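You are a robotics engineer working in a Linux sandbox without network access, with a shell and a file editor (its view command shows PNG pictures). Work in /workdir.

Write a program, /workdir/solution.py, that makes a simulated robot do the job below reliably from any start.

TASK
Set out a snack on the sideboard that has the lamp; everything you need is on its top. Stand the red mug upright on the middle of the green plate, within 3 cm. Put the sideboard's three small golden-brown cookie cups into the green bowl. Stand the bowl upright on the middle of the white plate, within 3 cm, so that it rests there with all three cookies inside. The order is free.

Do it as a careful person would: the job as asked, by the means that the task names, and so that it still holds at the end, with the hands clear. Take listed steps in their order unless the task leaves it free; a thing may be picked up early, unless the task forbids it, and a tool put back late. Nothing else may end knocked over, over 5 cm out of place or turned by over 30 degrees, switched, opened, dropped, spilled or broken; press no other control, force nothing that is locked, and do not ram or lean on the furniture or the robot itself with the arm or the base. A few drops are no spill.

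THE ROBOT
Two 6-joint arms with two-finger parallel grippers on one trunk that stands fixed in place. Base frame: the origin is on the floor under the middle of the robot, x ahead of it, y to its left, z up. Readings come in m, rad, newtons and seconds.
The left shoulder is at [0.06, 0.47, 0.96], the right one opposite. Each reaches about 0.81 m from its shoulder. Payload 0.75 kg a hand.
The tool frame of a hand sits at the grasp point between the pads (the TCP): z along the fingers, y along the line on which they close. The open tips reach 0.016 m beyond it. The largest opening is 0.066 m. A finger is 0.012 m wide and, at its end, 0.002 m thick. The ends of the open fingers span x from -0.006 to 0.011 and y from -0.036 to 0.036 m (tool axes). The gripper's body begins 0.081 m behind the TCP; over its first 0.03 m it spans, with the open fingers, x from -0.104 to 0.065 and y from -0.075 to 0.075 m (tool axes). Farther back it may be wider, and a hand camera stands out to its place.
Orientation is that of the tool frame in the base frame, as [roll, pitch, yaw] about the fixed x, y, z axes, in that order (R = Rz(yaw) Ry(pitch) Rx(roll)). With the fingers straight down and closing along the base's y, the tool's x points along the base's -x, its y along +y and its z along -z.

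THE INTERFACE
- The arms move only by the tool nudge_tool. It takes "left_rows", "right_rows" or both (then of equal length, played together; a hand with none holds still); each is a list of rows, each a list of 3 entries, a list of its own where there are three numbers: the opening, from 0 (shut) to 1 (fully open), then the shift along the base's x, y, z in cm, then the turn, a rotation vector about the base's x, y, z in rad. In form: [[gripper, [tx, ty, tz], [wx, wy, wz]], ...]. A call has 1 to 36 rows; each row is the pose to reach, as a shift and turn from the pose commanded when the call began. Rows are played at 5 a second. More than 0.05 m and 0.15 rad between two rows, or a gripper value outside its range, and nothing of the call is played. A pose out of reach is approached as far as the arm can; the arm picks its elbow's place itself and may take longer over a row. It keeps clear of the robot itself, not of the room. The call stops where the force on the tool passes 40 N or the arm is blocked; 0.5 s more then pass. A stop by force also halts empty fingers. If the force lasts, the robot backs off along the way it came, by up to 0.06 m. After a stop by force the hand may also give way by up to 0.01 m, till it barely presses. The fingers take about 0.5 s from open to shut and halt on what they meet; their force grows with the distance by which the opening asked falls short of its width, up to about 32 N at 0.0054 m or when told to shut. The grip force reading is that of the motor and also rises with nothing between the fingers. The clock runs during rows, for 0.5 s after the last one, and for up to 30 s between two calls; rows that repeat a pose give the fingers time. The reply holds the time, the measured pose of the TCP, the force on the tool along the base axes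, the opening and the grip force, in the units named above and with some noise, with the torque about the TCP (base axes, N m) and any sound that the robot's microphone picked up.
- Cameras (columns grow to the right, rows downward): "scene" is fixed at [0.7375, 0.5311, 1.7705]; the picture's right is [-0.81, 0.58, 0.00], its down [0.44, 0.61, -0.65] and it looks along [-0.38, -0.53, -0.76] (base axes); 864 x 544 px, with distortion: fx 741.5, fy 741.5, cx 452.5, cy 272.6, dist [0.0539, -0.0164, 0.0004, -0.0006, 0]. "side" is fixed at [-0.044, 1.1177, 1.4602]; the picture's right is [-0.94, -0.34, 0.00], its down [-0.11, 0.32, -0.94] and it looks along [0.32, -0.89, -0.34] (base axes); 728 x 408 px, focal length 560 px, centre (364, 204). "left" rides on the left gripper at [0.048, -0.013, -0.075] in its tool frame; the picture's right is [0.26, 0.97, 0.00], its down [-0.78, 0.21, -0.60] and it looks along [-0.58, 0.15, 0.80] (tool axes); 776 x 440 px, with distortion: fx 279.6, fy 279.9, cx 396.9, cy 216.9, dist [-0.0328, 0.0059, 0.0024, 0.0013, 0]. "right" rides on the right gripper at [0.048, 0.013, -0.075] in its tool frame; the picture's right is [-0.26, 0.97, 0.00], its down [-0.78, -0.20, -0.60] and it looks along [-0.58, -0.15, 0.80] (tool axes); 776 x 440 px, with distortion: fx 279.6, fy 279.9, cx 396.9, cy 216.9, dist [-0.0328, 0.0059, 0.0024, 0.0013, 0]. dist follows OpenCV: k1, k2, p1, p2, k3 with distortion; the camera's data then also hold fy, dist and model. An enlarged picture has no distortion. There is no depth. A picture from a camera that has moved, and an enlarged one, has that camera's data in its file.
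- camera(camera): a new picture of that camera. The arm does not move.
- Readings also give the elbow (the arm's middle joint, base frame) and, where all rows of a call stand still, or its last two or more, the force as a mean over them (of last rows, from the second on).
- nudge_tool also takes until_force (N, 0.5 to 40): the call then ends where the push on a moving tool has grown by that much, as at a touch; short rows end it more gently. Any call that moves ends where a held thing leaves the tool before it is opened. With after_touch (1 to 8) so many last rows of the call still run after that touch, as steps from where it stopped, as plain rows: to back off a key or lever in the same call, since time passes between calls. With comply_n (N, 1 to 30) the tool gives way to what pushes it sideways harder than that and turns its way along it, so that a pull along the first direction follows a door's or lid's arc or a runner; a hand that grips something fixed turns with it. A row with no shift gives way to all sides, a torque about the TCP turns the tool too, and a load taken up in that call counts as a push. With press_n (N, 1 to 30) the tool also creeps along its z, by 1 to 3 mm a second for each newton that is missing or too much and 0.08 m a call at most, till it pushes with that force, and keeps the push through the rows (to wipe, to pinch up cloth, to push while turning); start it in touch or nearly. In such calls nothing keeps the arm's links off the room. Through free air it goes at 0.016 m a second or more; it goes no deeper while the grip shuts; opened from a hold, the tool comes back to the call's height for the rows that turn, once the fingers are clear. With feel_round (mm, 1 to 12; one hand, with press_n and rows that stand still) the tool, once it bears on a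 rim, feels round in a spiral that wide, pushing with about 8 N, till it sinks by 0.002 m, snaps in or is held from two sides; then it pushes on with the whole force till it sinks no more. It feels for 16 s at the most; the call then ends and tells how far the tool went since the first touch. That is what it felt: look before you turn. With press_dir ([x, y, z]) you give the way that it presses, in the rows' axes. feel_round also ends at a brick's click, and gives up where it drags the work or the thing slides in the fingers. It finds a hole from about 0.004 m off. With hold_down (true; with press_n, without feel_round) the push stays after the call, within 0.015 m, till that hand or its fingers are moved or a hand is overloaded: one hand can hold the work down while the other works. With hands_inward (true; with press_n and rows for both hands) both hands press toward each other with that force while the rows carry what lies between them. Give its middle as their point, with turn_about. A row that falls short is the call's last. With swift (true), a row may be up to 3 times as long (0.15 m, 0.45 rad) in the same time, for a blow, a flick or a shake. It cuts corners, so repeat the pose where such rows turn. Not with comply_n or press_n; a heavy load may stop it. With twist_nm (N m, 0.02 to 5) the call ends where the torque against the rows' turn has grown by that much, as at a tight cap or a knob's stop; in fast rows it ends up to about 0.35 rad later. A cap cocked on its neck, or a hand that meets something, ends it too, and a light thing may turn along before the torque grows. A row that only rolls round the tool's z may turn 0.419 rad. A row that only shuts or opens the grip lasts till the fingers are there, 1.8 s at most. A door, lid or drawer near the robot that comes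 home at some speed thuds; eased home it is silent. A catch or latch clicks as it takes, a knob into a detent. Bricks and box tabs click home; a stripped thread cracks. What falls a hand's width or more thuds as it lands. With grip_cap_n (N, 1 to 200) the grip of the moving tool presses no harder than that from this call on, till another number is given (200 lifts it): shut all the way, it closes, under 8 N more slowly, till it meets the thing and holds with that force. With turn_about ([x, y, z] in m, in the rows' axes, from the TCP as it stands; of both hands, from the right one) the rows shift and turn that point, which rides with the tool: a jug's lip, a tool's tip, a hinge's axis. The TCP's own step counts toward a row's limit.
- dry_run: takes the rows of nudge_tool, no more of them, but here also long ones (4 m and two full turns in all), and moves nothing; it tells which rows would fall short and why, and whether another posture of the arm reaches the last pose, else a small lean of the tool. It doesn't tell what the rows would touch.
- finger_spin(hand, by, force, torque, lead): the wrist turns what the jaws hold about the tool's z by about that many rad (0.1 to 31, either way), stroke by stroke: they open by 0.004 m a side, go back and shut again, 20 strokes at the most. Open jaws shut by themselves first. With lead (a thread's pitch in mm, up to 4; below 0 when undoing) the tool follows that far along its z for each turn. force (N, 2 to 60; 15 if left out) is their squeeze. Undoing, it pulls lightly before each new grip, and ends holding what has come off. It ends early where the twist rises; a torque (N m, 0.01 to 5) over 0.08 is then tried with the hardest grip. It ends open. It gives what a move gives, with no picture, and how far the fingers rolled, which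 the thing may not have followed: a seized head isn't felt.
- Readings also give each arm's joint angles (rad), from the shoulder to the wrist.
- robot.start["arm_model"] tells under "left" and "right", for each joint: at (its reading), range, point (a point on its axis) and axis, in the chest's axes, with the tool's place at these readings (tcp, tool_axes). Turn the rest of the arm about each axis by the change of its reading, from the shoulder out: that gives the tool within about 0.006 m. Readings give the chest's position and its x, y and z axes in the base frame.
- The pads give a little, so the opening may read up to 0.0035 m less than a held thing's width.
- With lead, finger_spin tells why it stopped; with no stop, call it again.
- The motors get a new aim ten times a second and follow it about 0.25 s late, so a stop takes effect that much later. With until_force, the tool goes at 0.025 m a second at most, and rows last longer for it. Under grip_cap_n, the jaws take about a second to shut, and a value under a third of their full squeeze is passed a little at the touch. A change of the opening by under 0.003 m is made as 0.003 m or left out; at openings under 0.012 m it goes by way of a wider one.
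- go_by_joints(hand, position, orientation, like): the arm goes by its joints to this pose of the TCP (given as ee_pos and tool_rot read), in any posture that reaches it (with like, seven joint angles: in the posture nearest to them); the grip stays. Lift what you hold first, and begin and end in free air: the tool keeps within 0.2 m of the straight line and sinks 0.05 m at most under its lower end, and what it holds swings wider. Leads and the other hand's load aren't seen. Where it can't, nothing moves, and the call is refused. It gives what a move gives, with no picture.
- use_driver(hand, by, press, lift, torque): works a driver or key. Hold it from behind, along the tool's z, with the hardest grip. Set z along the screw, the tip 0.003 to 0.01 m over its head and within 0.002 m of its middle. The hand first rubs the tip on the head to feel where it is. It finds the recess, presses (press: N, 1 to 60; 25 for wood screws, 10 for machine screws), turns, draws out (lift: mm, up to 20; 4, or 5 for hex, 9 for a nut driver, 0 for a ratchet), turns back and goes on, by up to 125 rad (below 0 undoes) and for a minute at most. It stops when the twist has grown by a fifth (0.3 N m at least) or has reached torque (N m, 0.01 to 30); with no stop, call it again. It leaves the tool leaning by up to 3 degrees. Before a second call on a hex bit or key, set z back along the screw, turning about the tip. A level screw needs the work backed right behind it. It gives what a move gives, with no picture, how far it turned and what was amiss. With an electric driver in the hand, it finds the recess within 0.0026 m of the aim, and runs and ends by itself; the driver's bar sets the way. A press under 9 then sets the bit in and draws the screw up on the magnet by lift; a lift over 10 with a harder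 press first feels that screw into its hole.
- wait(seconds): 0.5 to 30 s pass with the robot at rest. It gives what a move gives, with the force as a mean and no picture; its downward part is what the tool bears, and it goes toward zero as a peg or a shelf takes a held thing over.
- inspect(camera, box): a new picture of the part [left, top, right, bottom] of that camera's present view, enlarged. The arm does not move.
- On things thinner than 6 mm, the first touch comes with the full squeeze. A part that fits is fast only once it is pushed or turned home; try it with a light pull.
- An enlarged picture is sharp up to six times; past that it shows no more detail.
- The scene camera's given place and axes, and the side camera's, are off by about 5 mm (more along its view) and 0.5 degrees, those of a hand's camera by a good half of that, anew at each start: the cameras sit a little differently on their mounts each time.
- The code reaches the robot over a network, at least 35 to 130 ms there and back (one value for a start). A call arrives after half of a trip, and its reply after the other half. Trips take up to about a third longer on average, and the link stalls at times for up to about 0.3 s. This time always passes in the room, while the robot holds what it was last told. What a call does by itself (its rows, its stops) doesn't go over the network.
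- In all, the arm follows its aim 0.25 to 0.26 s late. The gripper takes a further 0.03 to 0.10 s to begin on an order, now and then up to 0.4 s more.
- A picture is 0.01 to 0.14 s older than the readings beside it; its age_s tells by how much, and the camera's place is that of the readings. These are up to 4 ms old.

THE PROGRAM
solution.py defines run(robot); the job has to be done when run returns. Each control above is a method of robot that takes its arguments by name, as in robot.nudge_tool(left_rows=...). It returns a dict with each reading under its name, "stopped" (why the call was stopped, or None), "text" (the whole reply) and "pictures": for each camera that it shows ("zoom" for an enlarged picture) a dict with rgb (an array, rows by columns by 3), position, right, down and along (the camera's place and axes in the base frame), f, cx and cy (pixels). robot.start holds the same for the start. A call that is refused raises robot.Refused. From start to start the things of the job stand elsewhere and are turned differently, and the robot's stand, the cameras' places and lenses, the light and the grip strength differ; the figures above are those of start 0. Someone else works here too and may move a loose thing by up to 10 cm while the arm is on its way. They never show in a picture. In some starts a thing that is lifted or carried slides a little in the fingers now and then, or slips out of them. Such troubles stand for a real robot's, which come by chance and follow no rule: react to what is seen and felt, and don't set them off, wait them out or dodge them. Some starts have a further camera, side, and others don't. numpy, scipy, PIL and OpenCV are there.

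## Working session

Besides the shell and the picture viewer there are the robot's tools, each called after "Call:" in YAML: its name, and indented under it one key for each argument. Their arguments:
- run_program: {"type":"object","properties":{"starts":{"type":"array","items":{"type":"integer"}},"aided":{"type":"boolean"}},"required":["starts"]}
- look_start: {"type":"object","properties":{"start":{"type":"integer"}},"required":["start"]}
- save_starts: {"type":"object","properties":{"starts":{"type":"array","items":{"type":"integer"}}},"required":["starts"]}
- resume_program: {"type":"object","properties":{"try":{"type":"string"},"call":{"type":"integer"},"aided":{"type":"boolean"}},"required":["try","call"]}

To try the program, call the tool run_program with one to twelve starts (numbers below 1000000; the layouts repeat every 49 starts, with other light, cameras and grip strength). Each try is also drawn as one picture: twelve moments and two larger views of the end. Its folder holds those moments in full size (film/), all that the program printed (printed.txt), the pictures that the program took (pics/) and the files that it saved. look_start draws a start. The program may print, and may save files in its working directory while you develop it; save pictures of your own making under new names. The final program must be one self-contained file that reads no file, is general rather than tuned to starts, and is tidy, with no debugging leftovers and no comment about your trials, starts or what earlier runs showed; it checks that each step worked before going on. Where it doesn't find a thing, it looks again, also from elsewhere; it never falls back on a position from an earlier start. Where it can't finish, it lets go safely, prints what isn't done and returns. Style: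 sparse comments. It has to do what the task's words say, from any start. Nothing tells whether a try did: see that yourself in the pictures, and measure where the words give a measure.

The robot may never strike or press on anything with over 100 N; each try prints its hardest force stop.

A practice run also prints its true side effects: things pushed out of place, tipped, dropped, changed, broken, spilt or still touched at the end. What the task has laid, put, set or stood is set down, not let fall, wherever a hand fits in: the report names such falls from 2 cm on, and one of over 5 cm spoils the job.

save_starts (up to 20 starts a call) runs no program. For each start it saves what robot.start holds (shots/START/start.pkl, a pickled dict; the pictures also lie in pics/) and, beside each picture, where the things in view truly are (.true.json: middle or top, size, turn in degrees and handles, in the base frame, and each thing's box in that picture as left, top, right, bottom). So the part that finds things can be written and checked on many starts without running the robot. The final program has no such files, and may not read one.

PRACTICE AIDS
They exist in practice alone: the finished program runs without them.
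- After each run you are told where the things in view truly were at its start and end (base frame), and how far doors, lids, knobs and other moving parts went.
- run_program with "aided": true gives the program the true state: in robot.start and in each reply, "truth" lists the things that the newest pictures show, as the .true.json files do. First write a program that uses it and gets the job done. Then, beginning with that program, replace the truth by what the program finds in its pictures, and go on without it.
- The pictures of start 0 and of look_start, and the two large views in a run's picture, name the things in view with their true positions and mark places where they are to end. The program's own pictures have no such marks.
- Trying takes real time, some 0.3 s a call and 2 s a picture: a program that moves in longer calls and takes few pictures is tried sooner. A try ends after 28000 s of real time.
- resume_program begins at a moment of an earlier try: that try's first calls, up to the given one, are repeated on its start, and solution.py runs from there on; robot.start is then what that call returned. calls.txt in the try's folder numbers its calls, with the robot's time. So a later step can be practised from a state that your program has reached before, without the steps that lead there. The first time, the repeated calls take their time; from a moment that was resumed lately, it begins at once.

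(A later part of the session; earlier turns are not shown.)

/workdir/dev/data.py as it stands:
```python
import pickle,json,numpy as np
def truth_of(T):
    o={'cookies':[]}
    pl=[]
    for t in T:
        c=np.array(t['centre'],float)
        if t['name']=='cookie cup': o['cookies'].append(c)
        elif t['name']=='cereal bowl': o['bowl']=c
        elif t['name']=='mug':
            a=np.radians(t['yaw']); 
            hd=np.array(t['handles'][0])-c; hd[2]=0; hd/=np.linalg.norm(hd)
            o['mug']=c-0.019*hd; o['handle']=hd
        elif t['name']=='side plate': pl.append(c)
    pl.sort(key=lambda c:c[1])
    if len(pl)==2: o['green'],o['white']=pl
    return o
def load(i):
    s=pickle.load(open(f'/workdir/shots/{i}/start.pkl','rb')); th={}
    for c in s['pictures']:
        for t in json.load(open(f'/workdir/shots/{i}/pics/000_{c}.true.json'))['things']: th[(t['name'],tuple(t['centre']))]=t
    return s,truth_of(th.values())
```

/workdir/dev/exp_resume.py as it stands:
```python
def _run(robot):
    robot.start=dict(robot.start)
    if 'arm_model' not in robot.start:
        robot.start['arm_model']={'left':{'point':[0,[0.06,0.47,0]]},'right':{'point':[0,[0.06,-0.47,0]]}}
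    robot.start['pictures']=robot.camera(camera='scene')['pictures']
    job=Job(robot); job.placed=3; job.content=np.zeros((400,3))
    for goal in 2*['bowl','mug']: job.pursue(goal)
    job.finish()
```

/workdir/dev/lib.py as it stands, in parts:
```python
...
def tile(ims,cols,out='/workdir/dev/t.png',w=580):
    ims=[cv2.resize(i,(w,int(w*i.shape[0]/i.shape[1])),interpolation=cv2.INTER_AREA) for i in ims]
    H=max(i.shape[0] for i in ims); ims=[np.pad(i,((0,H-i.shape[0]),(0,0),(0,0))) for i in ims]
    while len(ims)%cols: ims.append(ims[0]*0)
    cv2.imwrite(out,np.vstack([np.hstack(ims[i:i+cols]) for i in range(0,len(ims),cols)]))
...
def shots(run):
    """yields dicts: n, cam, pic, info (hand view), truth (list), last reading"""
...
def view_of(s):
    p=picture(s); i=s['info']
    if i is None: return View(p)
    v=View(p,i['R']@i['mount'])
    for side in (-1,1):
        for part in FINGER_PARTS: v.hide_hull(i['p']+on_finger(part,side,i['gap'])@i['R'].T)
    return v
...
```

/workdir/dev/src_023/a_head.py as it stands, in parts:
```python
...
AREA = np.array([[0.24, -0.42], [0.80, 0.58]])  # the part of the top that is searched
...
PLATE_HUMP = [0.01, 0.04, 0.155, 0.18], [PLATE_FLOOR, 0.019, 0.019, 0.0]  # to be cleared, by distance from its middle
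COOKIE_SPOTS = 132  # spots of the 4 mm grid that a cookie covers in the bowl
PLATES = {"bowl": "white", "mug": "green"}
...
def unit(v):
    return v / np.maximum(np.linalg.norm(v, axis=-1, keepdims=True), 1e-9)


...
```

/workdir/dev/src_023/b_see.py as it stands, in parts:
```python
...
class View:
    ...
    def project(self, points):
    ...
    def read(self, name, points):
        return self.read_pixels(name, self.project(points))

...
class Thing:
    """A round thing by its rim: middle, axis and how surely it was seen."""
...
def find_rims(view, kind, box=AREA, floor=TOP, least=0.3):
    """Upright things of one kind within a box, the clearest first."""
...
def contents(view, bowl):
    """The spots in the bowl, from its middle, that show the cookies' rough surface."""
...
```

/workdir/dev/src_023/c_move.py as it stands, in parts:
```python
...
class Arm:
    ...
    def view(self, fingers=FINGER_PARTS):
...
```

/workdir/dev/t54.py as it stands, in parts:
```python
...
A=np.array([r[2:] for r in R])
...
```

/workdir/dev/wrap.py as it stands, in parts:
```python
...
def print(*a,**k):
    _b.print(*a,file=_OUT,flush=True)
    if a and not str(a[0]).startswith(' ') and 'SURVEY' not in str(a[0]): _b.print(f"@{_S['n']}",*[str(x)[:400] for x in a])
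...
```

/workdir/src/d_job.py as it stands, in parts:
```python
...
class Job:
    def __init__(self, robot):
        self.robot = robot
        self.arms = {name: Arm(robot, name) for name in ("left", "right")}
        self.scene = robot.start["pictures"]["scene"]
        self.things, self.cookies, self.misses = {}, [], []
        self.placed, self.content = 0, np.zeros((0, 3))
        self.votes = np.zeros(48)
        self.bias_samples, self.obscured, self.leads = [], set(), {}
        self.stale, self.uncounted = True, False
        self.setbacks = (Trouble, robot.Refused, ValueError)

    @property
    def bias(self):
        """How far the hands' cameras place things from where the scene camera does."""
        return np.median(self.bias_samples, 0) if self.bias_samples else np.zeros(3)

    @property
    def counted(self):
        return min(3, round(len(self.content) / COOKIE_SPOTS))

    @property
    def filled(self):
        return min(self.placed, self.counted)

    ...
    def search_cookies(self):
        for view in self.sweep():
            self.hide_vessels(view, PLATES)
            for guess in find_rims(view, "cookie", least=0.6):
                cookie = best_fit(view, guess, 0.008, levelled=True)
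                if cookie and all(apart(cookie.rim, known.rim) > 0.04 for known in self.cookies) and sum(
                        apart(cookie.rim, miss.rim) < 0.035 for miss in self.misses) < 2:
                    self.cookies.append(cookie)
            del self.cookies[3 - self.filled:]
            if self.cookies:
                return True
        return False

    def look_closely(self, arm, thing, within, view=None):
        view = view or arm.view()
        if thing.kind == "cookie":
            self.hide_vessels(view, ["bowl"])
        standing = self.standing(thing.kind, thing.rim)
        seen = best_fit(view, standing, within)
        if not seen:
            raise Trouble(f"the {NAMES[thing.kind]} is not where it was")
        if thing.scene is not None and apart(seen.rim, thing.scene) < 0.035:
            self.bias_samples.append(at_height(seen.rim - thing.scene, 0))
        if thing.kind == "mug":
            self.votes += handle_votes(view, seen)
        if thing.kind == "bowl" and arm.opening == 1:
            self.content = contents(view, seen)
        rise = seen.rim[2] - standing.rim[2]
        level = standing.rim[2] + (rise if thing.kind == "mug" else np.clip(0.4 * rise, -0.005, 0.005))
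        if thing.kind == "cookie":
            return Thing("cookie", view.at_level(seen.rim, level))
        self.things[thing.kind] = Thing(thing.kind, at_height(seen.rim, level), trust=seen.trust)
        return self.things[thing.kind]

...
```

Call:
run_program:
  starts: [106,107,108,109,110,111,112,113,114,115,116,117]
  aided: true

```text
start 106: the program ran to its end; ended at 249 s after 182 calls; force stops 0; side effects: none; picture: runs/027_start106/film.png
truly, at the start (base frame, m): mug middle [0.366, -0.157, 0.947], turned -90.0 degrees; side plate middle [0.55, -0.135, 0.91], turned -90.0 degrees; cookie cup middle [0.288, 0.167, 0.92], turned -177.0 degrees; cereal bowl middle [0.318, 0.033, 0.934], turned -87.0 degrees; cookie cup middle [0.424, 0.217, 0.921], turned -78.0 degrees; cookie cup middle [0.315, 0.309, 0.92], turned 45.0 degrees; side plate middle [0.56, 0.07, 0.911], turned -90.0 degrees; lamp knob middle [0.349, 0.564, 0.985], turned to 90.0 degrees (shut 0.0, open 90.0); table lamp cord middle [0.597, 0.178, 0.913]
truly, at the end (base frame, m): mug middle [0.552, -0.145, 0.954], turned -88.0 degrees; side plate middle [0.55, -0.135, 0.91], turned -90.0 degrees; cookie cup middle [0.558, 0.081, 0.935], turned 151.0 degrees; cereal bowl middle [0.555, 0.063, 0.941], turned -111.0 degrees; cookie cup middle [0.535, 0.043, 0.946], turned -164.0 degrees; cookie cup middle [0.582, 0.044, 0.947], turned 29.0 degrees; side plate middle [0.56, 0.07, 0.911], turned -90.0 degrees; lamp knob middle [0.349, 0.564, 0.985], turned to 90.0 degrees (shut 0.0, open 90.0); table lamp middle [0.349, 0.652, 1.075], turned -90.0 degrees; table lamp cord middle [0.597, 0.178, 0.913]
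truly, parts that move: lamp knob turns from 0 (shut) to 90 (open) degrees: 90 at the start, 90 to 90 on the way, 90 at the end; right sideboard drawer slides from 0 (shut) to 340 (open) mm: 0 at the start, 0 to 0 on the way, 0 at the end; wide sideboard drawer slides from 0 (shut) to 340 (open) mm: 0 at the start, 0 to 0 on the way, 0 at the end
@66 Looking again: the cookie is not where it was.
@182 END 182 calls 247s real 391

start 107: the program ran to its end; ended at 208 s after 165 calls; force stops 0; side effects: none; picture: runs/027_start107/film.png
truly, at the start (base frame, m): mug middle [0.397, -0.116, 0.947], turned -90.0 degrees; side plate middle [0.55, -0.135, 0.91], turned -90.0 degrees; cookie cup middle [0.291, 0.189, 0.92], turned 19.0 degrees; cereal bowl middle [0.38, 0.05, 0.934], turned -90.0 degrees; cookie cup middle [0.378, 0.238, 0.921], turned -67.0 degrees; cookie cup middle [0.299, 0.293, 0.92], turned -18.0 degrees; side plate middle [0.56, 0.07, 0.911], turned -90.0 degrees; lamp knob middle [0.349, 0.564, 0.985], turned to 90.0 degrees (shut 0.0, open 90.0); table lamp cord middle [0.597, 0.178, 0.913]
truly, at the end (base frame, m): mug middle [0.547, -0.145, 0.954], turned -105.0 degrees; side plate middle [0.55, -0.135, 0.91], turned -90.0 degrees; cookie cup middle [0.539, 0.059, 0.935], turned 62.0 degrees; cereal bowl middle [0.557, 0.062, 0.941], turned -49.0 degrees; cookie cup middle [0.581, 0.071, 0.94], turned 1.0 degrees; cookie cup middle [0.569, 0.031, 0.95], turned -55.0 degrees; side plate middle [0.56, 0.07, 0.911], turned -90.0 degrees; lamp knob middle [0.349, 0.564, 0.985], turned to 90.0 degrees (shut 0.0, open 90.0); table lamp middle [0.349, 0.652, 1.075], turned -90.0 degrees; table lamp cord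 middle [0.597, 0.178, 0.913]
truly, parts that move: lamp knob turns from 0 (shut) to 90 (open) degrees: 90 at the start, 90 to 90 on the way, 90 at the end; right sideboard drawer slides from 0 (shut) to 340 (open) mm: 0 at the start, 0 to 0 on the way, 0 at the end; wide sideboard drawer slides from 0 (shut) to 340 (open) mm: 0 at the start, 0 to 0 on the way, 0 at the end
@59 Looking again: the cookie is not where it was.
@165 END 165 calls 206s real 330

start 108: the program ran to its end; ended at 198 s after 147 calls; force stops 0; side effects: none; picture: runs/027_start108/film.png
truly, at the start (base frame, m): mug middle [0.351, -0.156, 0.947], turned -90.0 degrees; side plate middle [0.55, -0.135, 0.91], turned -90.0 degrees; cookie cup middle [0.329, 0.174, 0.92], turned -176.0 degrees; cereal bowl middle [0.349, 0.043, 0.934], turned 179.0 degrees; cookie cup middle [0.423, 0.161, 0.921], turned -94.0 degrees; cookie cup middle [0.343, 0.35, 0.92], turned -136.0 degrees; side plate middle [0.56, 0.07, 0.911], turned -90.0 degrees; table lamp cord middle [0.597, 0.178, 0.913]; lamp knob middle [0.349, 0.564, 0.985], turned to 90.0 degrees (shut 0.0, open 90.0)
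truly, at the end (base frame, m): mug middle [0.549, -0.145, 0.954], turned -105.0 degrees; side plate middle [0.55, -0.135, 0.91], turned -90.0 degrees; cookie cup middle [0.581, 0.082, 0.946], turned -85.0 degrees; cereal bowl middle [0.56, 0.064, 0.941], turned -128.0 degrees; cookie cup middle [0.543, 0.063, 0.936], turned -22.0 degrees; cookie cup middle [0.577, 0.038, 0.947], turned -170.0 degrees; side plate middle [0.56, 0.07, 0.911], turned -90.0 degrees; lamp knob middle [0.349, 0.564, 0.985], turned to 90.0 degrees (shut 0.0, open 90.0); table lamp middle [0.349, 0.652, 1.075], turned -90.0 degrees; table lamp cord middle [0.597, 0.178, 0.913]
truly, parts that move: lamp knob turns from 0 (shut) to 90 (open) degrees: 90 at the start, 90 to 90 on the way, 90 at the end; right sideboard drawer slides from 0 (shut) to 340 (open) mm: 0 at the start, 0 to 0 on the way, 0 at the end
@147 END 147 calls 196s real 311

start 109: the program ran to its end; ended at 211 s after 151 calls; force stops 0; side effects: none; picture: runs/027_start109/film.png
truly, at the start (base frame, m): mug middle [0.348, -0.111, 0.947], turned -90.0 degrees; side plate middle [0.55, -0.135, 0.91], turned -90.0 degrees; cookie cup middle [0.328, 0.181, 0.92], turned 28.0 degrees; cereal bowl middle [0.38, 0.05, 0.934], turned -90.0 degrees; cookie cup middle [0.418, 0.169, 0.921], turned -2.0 degrees; cookie cup middle [0.349, 0.272, 0.92], turned 175.0 degrees; side plate middle [0.56, 0.07, 0.911], turned -90.0 degrees; table lamp cord middle [0.597, 0.178, 0.913]; lamp knob middle [0.349, 0.564, 0.985], turned to 90.0 degrees (shut 0.0, open 90.0)
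truly, at the end (base frame, m): mug middle [0.55, -0.145, 0.954], turned -105.0 degrees; side plate middle [0.55, -0.135, 0.91], turned -90.0 degrees; cookie cup middle [0.583, 0.051, 0.947], turned 55.0 degrees; cereal bowl middle [0.559, 0.069, 0.941], turned -28.0 degrees; cookie cup middle [0.541, 0.065, 0.936], turned 90.0 degrees; cookie cup middle [0.572, 0.097, 0.948], turned -89.0 degrees; side plate middle [0.559, 0.07, 0.911], turned -90.0 degrees; lamp knob middle [0.349, 0.564, 0.985], turned to 90.0 degrees (shut 0.0, open 90.0); table lamp middle [0.349, 0.652, 1.075], turned -90.0 degrees; table lamp cord middle [0.597, 0.178, 0.913]
truly, parts that move: lamp knob turns from 0 (shut) to 90 (open) degrees: 90 at the start, 90 to 90 on the way, 90 at the end; right sideboard drawer slides from 0 (shut) to 340 (open) mm: 0 at the start, 0 to 0 on the way, 0 at the end
@151 END 151 calls 208s real 320

start 110: the program ran to its end; ended at 227 s after 170 calls; force stops 0; side effects: none; picture: runs/027_start110/film.png
truly, at the start (base frame, m): mug middle [0.324, -0.103, 0.947], turned -90.0 degrees; side plate middle [0.539, -0.156, 0.91], turned 87.0 degrees; cookie cup middle [0.302, 0.169, 0.92], turned -157.0 degrees; cereal bowl middle [0.38, 0.05, 0.934], turned -90.0 degrees; cookie cup middle [0.415, 0.173, 0.921], turned -93.0 degrees; cookie cup middle [0.352, 0.37, 0.92], turned 97.0 degrees; side plate middle [0.56, 0.07, 0.911], turned -90.0 degrees; lamp knob middle [0.349, 0.564, 0.985], turned to 90.0 degrees (shut 0.0, open 90.0); table lamp cord middle [0.597, 0.178, 0.913]
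truly, at the end (base frame, m): mug middle [0.534, -0.163, 0.954], turned -101.0 degrees; side plate middle [0.539, -0.156, 0.91], turned 87.0 degrees; cookie cup middle [0.581, 0.086, 0.947], turned -71.0 degrees; cereal bowl middle [0.561, 0.065, 0.941], turned -43.0 degrees; cookie cup middle [0.543, 0.064, 0.936], turned -41.0 degrees; cookie cup middle [0.58, 0.04, 0.948], turned 52.0 degrees; side plate middle [0.56, 0.07, 0.911], turned -90.0 degrees; table lamp middle [0.349, 0.652, 1.075], turned -90.0 degrees; table lamp cord middle [0.597, 0.178, 0.913]
truly, parts that move: lamp knob turns from 0 (shut) to 90 (open) degrees: 90 at the start, 90 to 90 on the way, 90 at the end; right sideboard drawer slides from 0 (shut) to 340 (open) mm: 0 at the start, 0 to 0 on the way, 0 at the end; wide sideboard drawer slides from 0 (shut) to 340 (open) mm: 0 at the start, 0 to 0 on the way, 0 at the end
@128 Looking again: the mug slid in the fingers.
@170 END 170 calls 225s real 352

start 111: the program ran to its end; ended at 209 s after 154 calls; force stops 0; side effects: none; picture: runs/027_start111/film.png
truly, at the start (base frame, m): mug middle [0.299, -0.138, 0.947], turned -90.0 degrees; side plate middle [0.55, -0.135, 0.91], turned -90.0 degrees; cookie cup middle [0.304, 0.181, 0.92], turned 111.0 degrees; cereal bowl middle [0.38, 0.05, 0.934], turned -90.0 degrees; cookie cup middle [0.428, 0.207, 0.921], turned -91.0 degrees; cookie cup middle [0.332, 0.362, 0.92], turned -56.0 degrees; side plate middle [0.56, 0.07, 0.911], turned -90.0 degrees; lamp knob middle [0.349, 0.564, 0.985], turned to 90.0 degrees (shut 0.0, open 90.0); table lamp cord middle [0.597, 0.178, 0.913]
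truly, at the end (base frame, m): mug middle [0.544, -0.142, 0.954], turned -112.0 degrees; side plate middle [0.55, -0.135, 0.91], turned -90.0 degrees; cookie cup middle [0.541, 0.069, 0.935], turned 175.0 degrees; cereal bowl middle [0.558, 0.07, 0.941], turned -28.0 degrees; cookie cup middle [0.583, 0.057, 0.946], turned -86.0 degrees; cookie cup middle [0.57, 0.1, 0.949], turned 30.0 degrees; side plate middle [0.56, 0.07, 0.911], turned -90.0 degrees; table lamp middle [0.349, 0.652, 1.075], turned -90.0 degrees; table lamp cord middle [0.597, 0.178, 0.913]
truly, parts that move: lamp knob turns from 0 (shut) to 90 (open) degrees: 90 at the start, 90 to 90 on the way, 90 at the end; right sideboard drawer slides from 0 (shut) to 340 (open) mm: 0 at the start, 0 to 0 on the way, 0 at the end; wide sideboard drawer slides from 0 (shut) to 340 (open) mm: 0 at the start, 0 to 0 on the way, 0 at the end
@154 END 154 calls 205s real 329

start 112: the program ran to its end; ended at 214 s after 158 calls; force stops 0; side effects: none; picture: runs/027_start112/film.png
truly, at the start (base frame, m): mug middle [0.4, -0.046, 0.947], turned -90.0 degrees; side plate middle [0.55, -0.035, 0.91], turned -90.0 degrees; cookie cup middle [0.327, 0.275, 0.92], turned -127.0 degrees; cereal bowl middle [0.328, 0.121, 0.934], turned 3.0 degrees; cookie cup middle [0.391, 0.421, 0.921], turned 164.0 degrees; cookie cup middle [0.306, 0.43, 0.92], turned 125.0 degrees; side plate middle [0.56, 0.17, 0.911], turned -90.0 degrees; lamp knob middle [0.349, 0.664, 0.985], turned to 90.0 degrees (shut 0.0, open 90.0); table lamp cord middle [0.597, 0.278, 0.913]
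truly, at the end (base frame, m): mug middle [0.543, -0.046, 0.954], turned -94.0 degrees; side plate middle [0.55, -0.035, 0.91], turned -90.0 degrees; cookie cup middle [0.562, 0.18, 0.935], turned -164.0 degrees; cereal bowl middle [0.56, 0.161, 0.941], turned -19.0 degrees; cookie cup middle [0.546, 0.137, 0.945], turned 50.0 degrees; cookie cup middle [0.591, 0.149, 0.95], turned 120.0 degrees; side plate middle [0.56, 0.17, 0.911], turned -90.0 degrees; lamp knob middle [0.349, 0.664, 0.985], turned to 90.0 degrees (shut 0.0, open 90.0); table lamp cord middle [0.597, 0.278, 0.913]; right sideboard drawer middle [0.472, 0.116, 0.761], slid to 0.0 (shut 0.0, open 0.34)
truly, parts that move: lamp knob turns from 0 (shut) to 90 (open) degrees: 90 at the start, 90 to 90 on the way, 90 at the end; right sideboard drawer slides from 0 (shut) to 340 (open) mm: 0 at the start, 0 to 0 on the way, 0 at the end; wide sideboard drawer slides from 0 (shut) to 340 (open) mm: 0 at the start, 0 to 0 on the way, 0 at the end
@79 !!STOP stopped in row 1 (left hand): the held thing left the tool; the commanded pose is now the measured one
@158 END 158 calls 211s real 324

start 113: the program ran to its end; ended at 219 s after 165 calls; force stops 0; side effects: none; picture: runs/027_start113/film.png
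truly, at the start (base frame, m): mug middle [0.332, -0.116, 0.947], turned -90.0 degrees; side plate middle [0.55, -0.135, 0.91], turned -90.0 degrees; cookie cup middle [0.331, 0.178, 0.92], turned 120.0 degrees; cereal bowl middle [0.319, 0.054, 0.934], turned 177.0 degrees; cookie cup middle [0.42, 0.288, 0.921], turned 109.0 degrees; cookie cup middle [0.339, 0.376, 0.92], turned -106.0 degrees; side plate middle [0.56, 0.07, 0.911], turned -90.0 degrees; lamp knob middle [0.349, 0.564, 0.985], turned to 90.0 degrees (shut 0.0, open 90.0); table lamp cord middle [0.597, 0.178, 0.913]; table lamp middle [0.349, 0.652, 1.075], turned -90.0 degrees
truly, at the end (base frame, m): mug middle [0.547, -0.141, 0.954], turned -108.0 degrees; side plate middle [0.55, -0.135, 0.91], turned -90.0 degrees; cookie cup middle [0.541, 0.069, 0.935], turned -165.0 degrees; cereal bowl middle [0.558, 0.069, 0.941], turned -123.0 degrees; cookie cup middle [0.582, 0.055, 0.946], turned 107.0 degrees; cookie cup middle [0.571, 0.099, 0.948], turned -29.0 degrees; side plate middle [0.56, 0.07, 0.911], turned -90.0 degrees; lamp knob middle [0.349, 0.564, 0.985], turned to 90.0 degrees (shut 0.0, open 90.0); table lamp middle [0.349, 0.652, 1.075], turned -90.0 degrees; table lamp cord middle [0.597, 0.178, 0.913]
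truly, parts that move: lamp knob turns from 0 (shut) to 90 (open) degrees: 90 at the start, 90 to 90 on the way, 90 at the end; right sideboard drawer slides from 0 (shut) to 340 (open) mm: 0 at the start, 0 to 0 on the way, 0 at the end; wide sideboard drawer slides from 0 (shut) to 340 (open) mm: 0 at the start, 0 to 0 on the way, 0 at the end
@165 END 165 calls 217s real 348

start 114: the program ran to its end; ended at 298 s after 221 calls; force stops 0; side effects: none; picture: runs/027_start114/film.png
truly, at the start (base frame, m): mug middle [0.371, -0.184, 0.947], turned -90.0 degrees; side plate middle [0.6, -0.185, 0.91], turned -90.0 degrees; cookie cup middle [0.352, 0.121, 0.92], turned 154.0 degrees; cereal bowl middle [0.403, -0.011, 0.934], turned -91.0 degrees; cookie cup middle [0.431, 0.127, 0.921], turned -69.0 degrees; cookie cup middle [0.389, 0.199, 0.92], turned 175.0 degrees; side plate middle [0.61, 0.02, 0.911], turned -90.0 degrees
truly, at the end (base frame, m): mug middle [0.598, -0.195, 0.954], turned -98.0 degrees; side plate middle [0.6, -0.185, 0.91], turned -90.0 degrees; cookie cup middle [0.622, 0.047, 0.943], turned -133.0 degrees; cereal bowl middle [0.605, 0.021, 0.941], turned -42.0 degrees; cookie cup middle [0.585, 0.022, 0.937], turned -16.0 degrees; cookie cup middle [0.626, 0.002, 0.945], turned 170.0 degrees; side plate middle [0.61, 0.02, 0.911], turned -90.0 degrees; lamp knob middle [0.399, 0.514, 0.985], turned to 90.0 degrees (shut 0.0, open 90.0); table lamp middle [0.399, 0.602, 1.075], turned -90.0 degrees
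truly, parts that move: lamp knob turns from 0 (shut) to 90 (open) degrees: 90 at the start, 90 to 90 on the way, 90 at the end; right sideboard drawer slides from 0 (shut) to 340 (open) mm: 0 at the start, 0 to 0 on the way, 0 at the end; wide sideboard drawer slides from 0 (shut) to 340 (open) mm: 0 at the start, 0 to 0 on the way, 0 at the end
@37 Looking again: the cookie is not where it was.
@145 Looking again: the mug slid in the fingers.
@192 Looking again: the left arm does not reach that far.
@221 Not done: the three cookies in the bowl.
@221 END 221 calls 295s real 451

start 115: the program ran to its end; ended at 202 s after 152 calls; force stops 0; side effects: none; picture: runs/027_start115/film.png
truly, at the start (base frame, m): mug middle [0.309, -0.175, 0.947], turned -90.0 degrees; side plate middle [0.55, -0.135, 0.91], turned -90.0 degrees; cookie cup middle [0.304, 0.18, 0.92], turned -97.0 degrees; cereal bowl middle [0.341, 0.016, 0.934], turned 70.0 degrees; cookie cup middle [0.41, 0.18, 0.921], turned -90.0 degrees; cookie cup middle [0.34, 0.27, 0.92], turned -144.0 degrees; side plate middle [0.56, 0.07, 0.911], turned -90.0 degrees; table lamp cord middle [0.597, 0.178, 0.913]
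truly, at the end (base frame, m): mug middle [0.547, -0.142, 0.954], turned -105.0 degrees; side plate middle [0.55, -0.135, 0.91], turned -90.0 degrees; cookie cup middle [0.545, 0.074, 0.935], turned -40.0 degrees; cereal bowl middle [0.563, 0.073, 0.941], turned 143.0 degrees; cookie cup middle [0.587, 0.058, 0.946], turned -72.0 degrees; cookie cup middle [0.576, 0.103, 0.95], turned -34.0 degrees; side plate middle [0.559, 0.07, 0.911], turned -89.0 degrees; lamp knob middle [0.349, 0.564, 0.985], turned to 90.0 degrees (shut 0.0, open 90.0); table lamp middle [0.349, 0.652, 1.075], turned -90.0 degrees; table lamp cord middle [0.597, 0.178, 0.913]
truly, parts that move: lamp knob turns from 0 (shut) to 90 (open) degrees: 90 at the start, 90 to 90 on the way, 90 at the end; right sideboard drawer slides from 0 (shut) to 340 (open) mm: 0 at the start, 0 to 0 on the way, 0 at the end; wide sideboard drawer slides from 0 (shut) to 340 (open) mm: 0 at the start, 0 to 0 on the way, 0 at the end
@152 END 152 calls 199s real 316

start 116: the program ran to its end; ended at 217 s after 156 calls; force stops 0; side effects: none; picture: runs/027_start116/film.png
truly, at the start (base frame, m): mug middle [0.291, -0.155, 0.947], turned -90.0 degrees; side plate middle [0.55, -0.135, 0.91], turned -90.0 degrees; cookie cup middle [0.315, 0.174, 0.92], turned 111.0 degrees; cereal bowl middle [0.329, 0.023, 0.934], turned -16.0 degrees; cookie cup middle [0.409, 0.166, 0.921], turned -177.0 degrees; cookie cup middle [0.349, 0.356, 0.92], turned -84.0 degrees; side plate middle [0.56, 0.07, 0.911], turned -90.0 degrees; lamp knob middle [0.349, 0.564, 0.985], turned to 90.0 degrees (shut 0.0, open 90.0); table lamp cord middle [0.597, 0.178, 0.913]
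truly, at the end (base frame, m): mug middle [0.544, -0.131, 0.954], turned -112.0 degrees; side plate middle [0.55, -0.135, 0.91], turned -90.0 degrees; cookie cup middle [0.56, 0.085, 0.935], turned 72.0 degrees; cereal bowl middle [0.556, 0.067, 0.941], turned -45.0 degrees; cookie cup middle [0.54, 0.046, 0.945], turned 100.0 degrees; cookie cup middle [0.587, 0.052, 0.95], turned -96.0 degrees; side plate middle [0.56, 0.07, 0.911], turned -90.0 degrees; lamp knob middle [0.349, 0.564, 0.985], turned to 90.0 degrees (shut 0.0, open 90.0); table lamp middle [0.349, 0.652, 1.075], turned -90.0 degrees; table lamp cord middle [0.597, 0.178, 0.913]
truly, parts that move: lamp knob turns from 0 (shut) to 90 (open) degrees: 90 at the start, 90 to 90 on the way, 90 at the end; right sideboard drawer slides from 0 (shut) to 340 (open) mm: 0 at the start, 0 to 0 on the way, 0 at the end; wide sideboard drawer slides from 0 (shut) to 340 (open) mm: 0 at the start, 0 to 0 on the way, 0 at the end
@156 END 156 calls 215s real 326

start 117: the program ran to its end; ended at 210 s after 157 calls; force stops 0; side effects: none; picture: runs/027_start117/film.png
truly, at the start (base frame, m): mug middle [0.352, -0.193, 0.947], turned -90.0 degrees; side plate middle [0.55, -0.135, 0.91], turned -90.0 degrees; cookie cup middle [0.302, 0.179, 0.92], turned 126.0 degrees; cereal bowl middle [0.335, 0.036, 0.934], turned 19.0 degrees; cookie cup middle [0.42, 0.22, 0.921], turned -81.0 degrees; cookie cup middle [0.344, 0.295, 0.92], turned -24.0 degrees; side plate middle [0.56, 0.07, 0.911], turned -90.0 degrees; table lamp cord middle [0.597, 0.178, 0.913]; lamp knob middle [0.349, 0.564, 0.985], turned to 90.0 degrees (shut 0.0, open 90.0)
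truly, at the end (base frame, m): mug middle [0.547, -0.144, 0.954], turned -96.0 degrees; side plate middle [0.55, -0.135, 0.91], turned -90.0 degrees; cookie cup middle [0.569, 0.083, 0.935], turned 93.0 degrees; cereal bowl middle [0.56, 0.067, 0.941], turned -9.0 degrees; cookie cup middle [0.539, 0.051, 0.945], turned -173.0 degrees; cookie cup middle [0.584, 0.043, 0.949], turned -23.0 degrees; side plate middle [0.56, 0.07, 0.911], turned -90.0 degrees; lamp knob middle [0.349, 0.564, 0.985], turned to 90.0 degrees (shut 0.0, open 90.0); table lamp middle [0.349, 0.652, 1.075], turned -90.0 degrees; table lamp cord middle [0.597, 0.178, 0.913]
truly, parts that move: lamp knob turns from 0 (shut) to 90 (open) degrees: 90 at the start, 90 to 90 on the way, 90 at the end; right sideboard drawer slides from 0 (shut) to 340 (open) mm: 0 at the start, 0 to 0 on the way, 0 at the end
@157 END 157 calls 207s real 325
```

```bash
cd /workdir && python3 dev/score.py 027 | cut -c1-100; grep -E "content|Looking|SURVEY cookies|fit cookie" runs/027_start114/log.txt | cut -c1-150 | tail -32; cd dev; cat > t53.py <<'E'
from lib import *
S=[s for s in shots('027_start114') if s['cam']=='left' and s['fits'] and s['n']>90]
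ims=[]
for s in S:
    for f in s['fits']:
        if f['out'] is None or f['kind'] not in('bowl','cookie') or s['info']['gap']<0.06: continue
        v=view_of(s); t=Thing(f['kind'],*f['out'][:2]); im=cv2.imread(s['file'])
        u=v.project(t.rim).astype(int)
        if t.kind=='bowl':
            c=contents(v,t)
            for p in v.project(t.rim+c)[::3]: cv2.circle(im,tuple(p.astype(int)),0,(255,0,0),-1)
        else: cv2.circle(im,tuple(u),25,(255,0,0),1)
        print(s['n'],t.kind,t.rim*1000,f['out'][2])
        ims.append(np.pad(im,((150,150),(150,150),(0,0)))[u[1]+10:u[1]+290,u[0]+10:u[0]+290])
tile(ims,5,w=280)
E
python3 t53.py
```

```text
027_start106 mug 10 t0 axis 9 | cereal bowl 9 t1 | cookies 18/-6 28/5 33/6
027_start107 mug 10 t0 axis 9 | cereal bowl 9 t1 | cookies 18/-6 26/-1 33/9
027_start108 mug 10 t0 axis 9 | cereal bowl 6 t1 | cookies 28/5 17/-5 31/6
027_start109 mug 10 t0 axis 10 | cereal bowl 1 t1 | cookies 30/6 18/-5 31/7
027_start110 mug 9 t0 axis 12 | cereal bowl 5 t1 | cookies 29/6 18/-5 31/7
027_start111 mug 9 t0 axis 11 | cereal bowl 2 t1 | cookies 17/-6 28/5 32/8
027_start112 mug 13 t0 axis 10 | cereal bowl 9 t1 | cookies 19/-6 28/4 33/9
027_start113 mug 7 t0 axis 12 | cereal bowl 2 t1 | cookies 17/-6 28/5 33/7
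027_start114 mug 10 t0 axis 9 | cereal bowl 5 t1 | cookies 31/2 20/-4 28/4
027_start115 mug 8 t0 axis 12 | cereal bowl 5 t1 | cookies 18/-6 28/5 33/9
027_start116 mug 7 t0 axis 22 | cereal bowl 5 t1 | cookies 18/-6 26/4 34/9
027_start117 mug 9 t0 axis 10 | cereal bowl 3 t1 | cookies 18/-6 26/4 34/8
  9 fit cookie[424 124 924] -> cookie[424 125 924] tr1.00 tl0 e[-7 -2 -1]/0
9 SURVEY cookies cookie[345 126 924] tr1.00 tl0 e[-7 5 0]/0 | cookie[389 200 924] tr1.00 tl0 e[-0 1 0]/0 | cookie[424 125 924] tr1.00 tl0 e[-7 -2 -1]/
  32 content 147 filled 1
  37 fit cookie[352 126 924] -> None
Looking again: the cookie is not where it was.
  46 content 145 filled 1
  48 fit cookie[344 84 924] -> cookie[344 83 924] tr1.00 tl0 e[-12 6 0]/0
  48 fit cookie[388 200 924] -> cookie[388 200 924] tr1.00 tl0 e[-1 1 0]/0
48 SURVEY cookies cookie[344 83 924] tr1.00 tl0 e[-12 6 0]/0 | cookie[388 200 924] tr1.00 tl0 e[-1 1 0]/0
  69 content 268 filled 2
  92 content 402 filled 3
  124 content 291 filled 2
Looking again: the mug slid in the fingers.
  190 fit cookie[592 88 924] -> None
  192 fit cookie[752 -276 924] -> cookie[746 -279 924] tr0.84 tl0 e[120 -281 -25]/8
  192 fit cookie[276 -128 924] -> None
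192 SURVEY cookies cookie[746 -279 924] tr0.84 tl0 e[120 -281 -25]/8
Looking again: the left arm does not reach that far.
  200 content 304 filled 2
  204 fit cookie[752 -276 924] -> None
  204 fit cookie[280 -124 924] -> None
  206 fit cookie[624 84 924] -> None
  208 fit cookie[340 456 924] -> None
  208 fit cookie[596 84 924] -> None
  210 fit cookie[596 84 924] -> None
  213 fit cookie[556 76 924] -> None
  213 fit cookie[760 172 924] -> None
  213 fit cookie[700 180 924] -> None
  215 fit cookie[312 -12 924] -> None
  215 fit cookie[752 92 924] -> None
  215 fit cookie[752 60 924] -> None
215 SURVEY cookies 
92 bowl [398.1  -6.4 967.5] 1.0
124 bowl [600.3  21.9 972. ] 0.9634146341463414
192 cookie [ 746.5 -279.   924. ] 0.84
200 bowl [600.9  21.6 971.8] 1.0
```

View /workdir/dev/t.png

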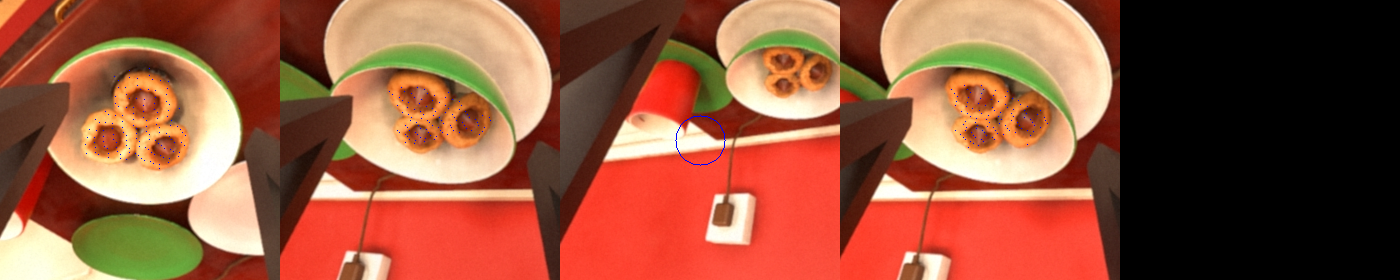

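```bash
cd /workdir/dev && sed -i 's/o.append((os.path.basename(d),s\[.n.\],n,len(c),vis,tl))/o.append((os.path.basename(d),s["n"],n,len(c),vis,tl,unit(v.origin-t.rim)[2],np.linalg.norm(v.origin-t.rim)))/' t54.py && cat >> t54.py <<'E'
for n in (1,2,3):
    for lo,hi in ((0,0.78),(0.78,0.82),(0.82,0.86),(0.86,0.9),(0.9,1.01)):
        a=A[(A[:,0]==n)&(A[:,4]>=lo)&(A[:,4]<hi)]
        if len(a): print(n,lo,hi,len(a),np.percentile(a[:,1],[0,5,50,95,100]),np.percentile(a[:,1]/a[:,4],[0,5,50,95,100]),a[:,5].mean().round(3))
E
python3 t54.py | tail -12
```

```text
3 0.9 0.97 16 [291.  300.8 380.  435.  438. ] [304.2 313.4 403.3 452.  455.9]
3 0.97 1.01 157 [333.  361.  408.  440.2 463. ] [338.  362.2 408.  440.2 464.9]
[('015_start65', 48), ('018_start70', 70), ('018_start71', 62), ('018_start71', 62), ('018_start71', 61), ('018_start77', 57), ('018_start77', 57), ('018_start77', 58), ('018_start81', 46), ('018_start81', 66), ('018_start81', 66), ('022_start65', 49), ('022_start70', 70), ('023_start98', 57), ('023_start98', 66), ('023_start98', 70), ('027_start106', 46)]
1 0 0.78 18 [129.  137.5 148.5 160.4 163. ] [168.7 177.  195.4 212.9 216. ] 0.211
1 0.78 0.82 64 [121.  128.2 141.  156.4 168. ] [149.  158.2 175.1 193.6 207. ] 0.206
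1 0.82 0.86 4 [134.  134.8 142.5 146.8 147. ] [163.2 164.1 173.3 178.4 178.6] 0.208
2 0 0.78 18 [217.  244.2 280.5 324.4 338. ] [287.5 316.3 370.2 420.6 460. ] 0.213
2 0.78 0.82 68 [237.  249.3 284.  311.3 325. ] [297.8 309.9 351.5 387.6 405.5] 0.207
2 0.82 0.86 2 [271.  271.1 271.5 271.9 272. ] [327.9 328.  328.9 329.9 330. ] 0.211
3 0 0.78 105 [291.  340.8 401.  440.8 453. ] [472.6 508.3 602.  724.2 786.4] 0.218
3 0.78 0.82 67 [363.  376.3 409.  432.7 463. ] [447.7 463.8 507.  548.1 578. ] 0.207
3 0.82 0.86 1 [392. 392. 392. 392. 392.] [476.8 476.8 476.8 476.8 476.8] 0.209
```

```bash
cd /workdir && python3 - <<'E'
p='src/d_job.py'; s=open(p).read()
def rep(a,b):
    global s
    assert s.count(a)==1,a; s=s.replace(a,b)
rep("""    @property
    def counted(self):
        return min(3, round(len(self.content) / COOKIE_SPOTS))

""","")
rep("self.placed, self.content = 0, np.zeros((0, 3))","self.placed, self.counted, self.content = 0, 0, np.zeros((0, 3))")
rep("""            self.content = contents(view, seen)
""","""            self.content = contents(view, seen)
            self.counted = min(3, round(len(self.content) / (COOKIE_SPOTS * unit(view.origin - seen.rim)[2])))
""")
rep("""            for guess in find_rims(view, "cookie", least=0.6):
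""","""            nearby = np.clip(view.origin[:2] + [[-0.4], [0.4]], *AREA)
            for guess in find_rims(view, "cookie", nearby, least=0.6):
""")
open(p,'w').write(s)
p='src/a_head.py'; s=open(p).read()
rep("COOKIE_SPOTS = 132  # spots of the 4 mm grid that a cookie covers in the bowl","COOKIE_SPOTS = 170  # spots of the 4 mm grid that a cookie in the bowl covers, seen from straight above")
open(p,'w').write(s)
p='dev/exp_resume.py'; s=open(p).read()
rep("job.placed=3;","job.placed=job.counted=3;")
open(p,'w').write(s)
E
./build.sh dev; awk 'length>120' src/*.py; sed -n '/^  59 \|^  66 /,+6p' runs/027_start106/log.txt | cut -c1-120 | head -12; grep -B8 -A8 "STOP" runs/027_start112/log.txt | cut -c1-120
```

```text
1202 solution.py
  59 fit cookie[400 -12 924] -> None
   60 86s l mv[300 340 1110] e[-1 1 2] F[11 -4 5] g66.0
  61 fit cookie[312 320 924] -> cookie[311 320 924] tr1.00 tl0 e[-4 11 0]/0
  61 fit cookie[280 484 924] -> None
61 SURVEY cookies cookie[311 320 924] tr1.00 tl0 e[-4 11 0]/0
   62 88s l mv[307 323 1040] e[-4 0 3] F[7 -2 6] g66.0
   63 90s l mv[307 323 1016] e[0 1 -3] F[0 -1 6] g66.0
  66 fit cookie[313 317 924] -> None
Looking again: the cookie is not where it was.
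   67 94s l mv[313 316 1040] e[2 -2 4] F[0 -1 -8] g66.0
   68 95s l mv[267 313 1090] e[-2 2 3] F[1 -0 -8] g66.0
  70 fit bowl[320 44 968] -> bowl[323 45 968] tr1.00 tl1 e[5 12 -0]/0
  71 look bowl[331 129 967] tr1.00 tl0 e[3 8 -1]/0 mt0.97
  place ang 0.80 swing 1.00 crowd 0.23
      ~72 cookie cup [363 123 1008] tilt 2 d70
   72 104s l mv[368 127 1018] e[-1 -1 -3] F[-12 15 -8] g43.5
      ~73 cookie cup [363 127 971] tilt 3 d37
   73 105s l mv[368 127 981] e[0 4 -3] F[2 -3 7] g43.5
      ~74 cookie cup [362 122 958] tilt 2 d14
   74 107s l mv[368 127 965] e[-1 -1 -0] F[3 -2 6] g43.5
!!STOP stopped in row 1 (left hand): the held thing left the tool; the commanded pose is now the measured one
  79 lower [950 4] True at[367 125 945]
  80 grip (0.88,) g57.8 f0.1 at[367 125 945]
   81 114s l mv[363 124 1005] e[0 -4 2] F[-0 2 -8] g57.8
   82 115s l mv[363 120 1040] e[-1 -1 2] F[-3 4 -8] g65.9
   83 119s l mv[288 184 1060] e[-1 2 4] F[10 -12 5] g65.9
  84 look bowl[333 132 967] tr1.00 tl0 e[5 11 -1]/0 mt0.97
  84 content 432 filled 3
   85 122s l mv[267 313 1090] e[-2 2 4] F[10 -7 7] g65.9
```

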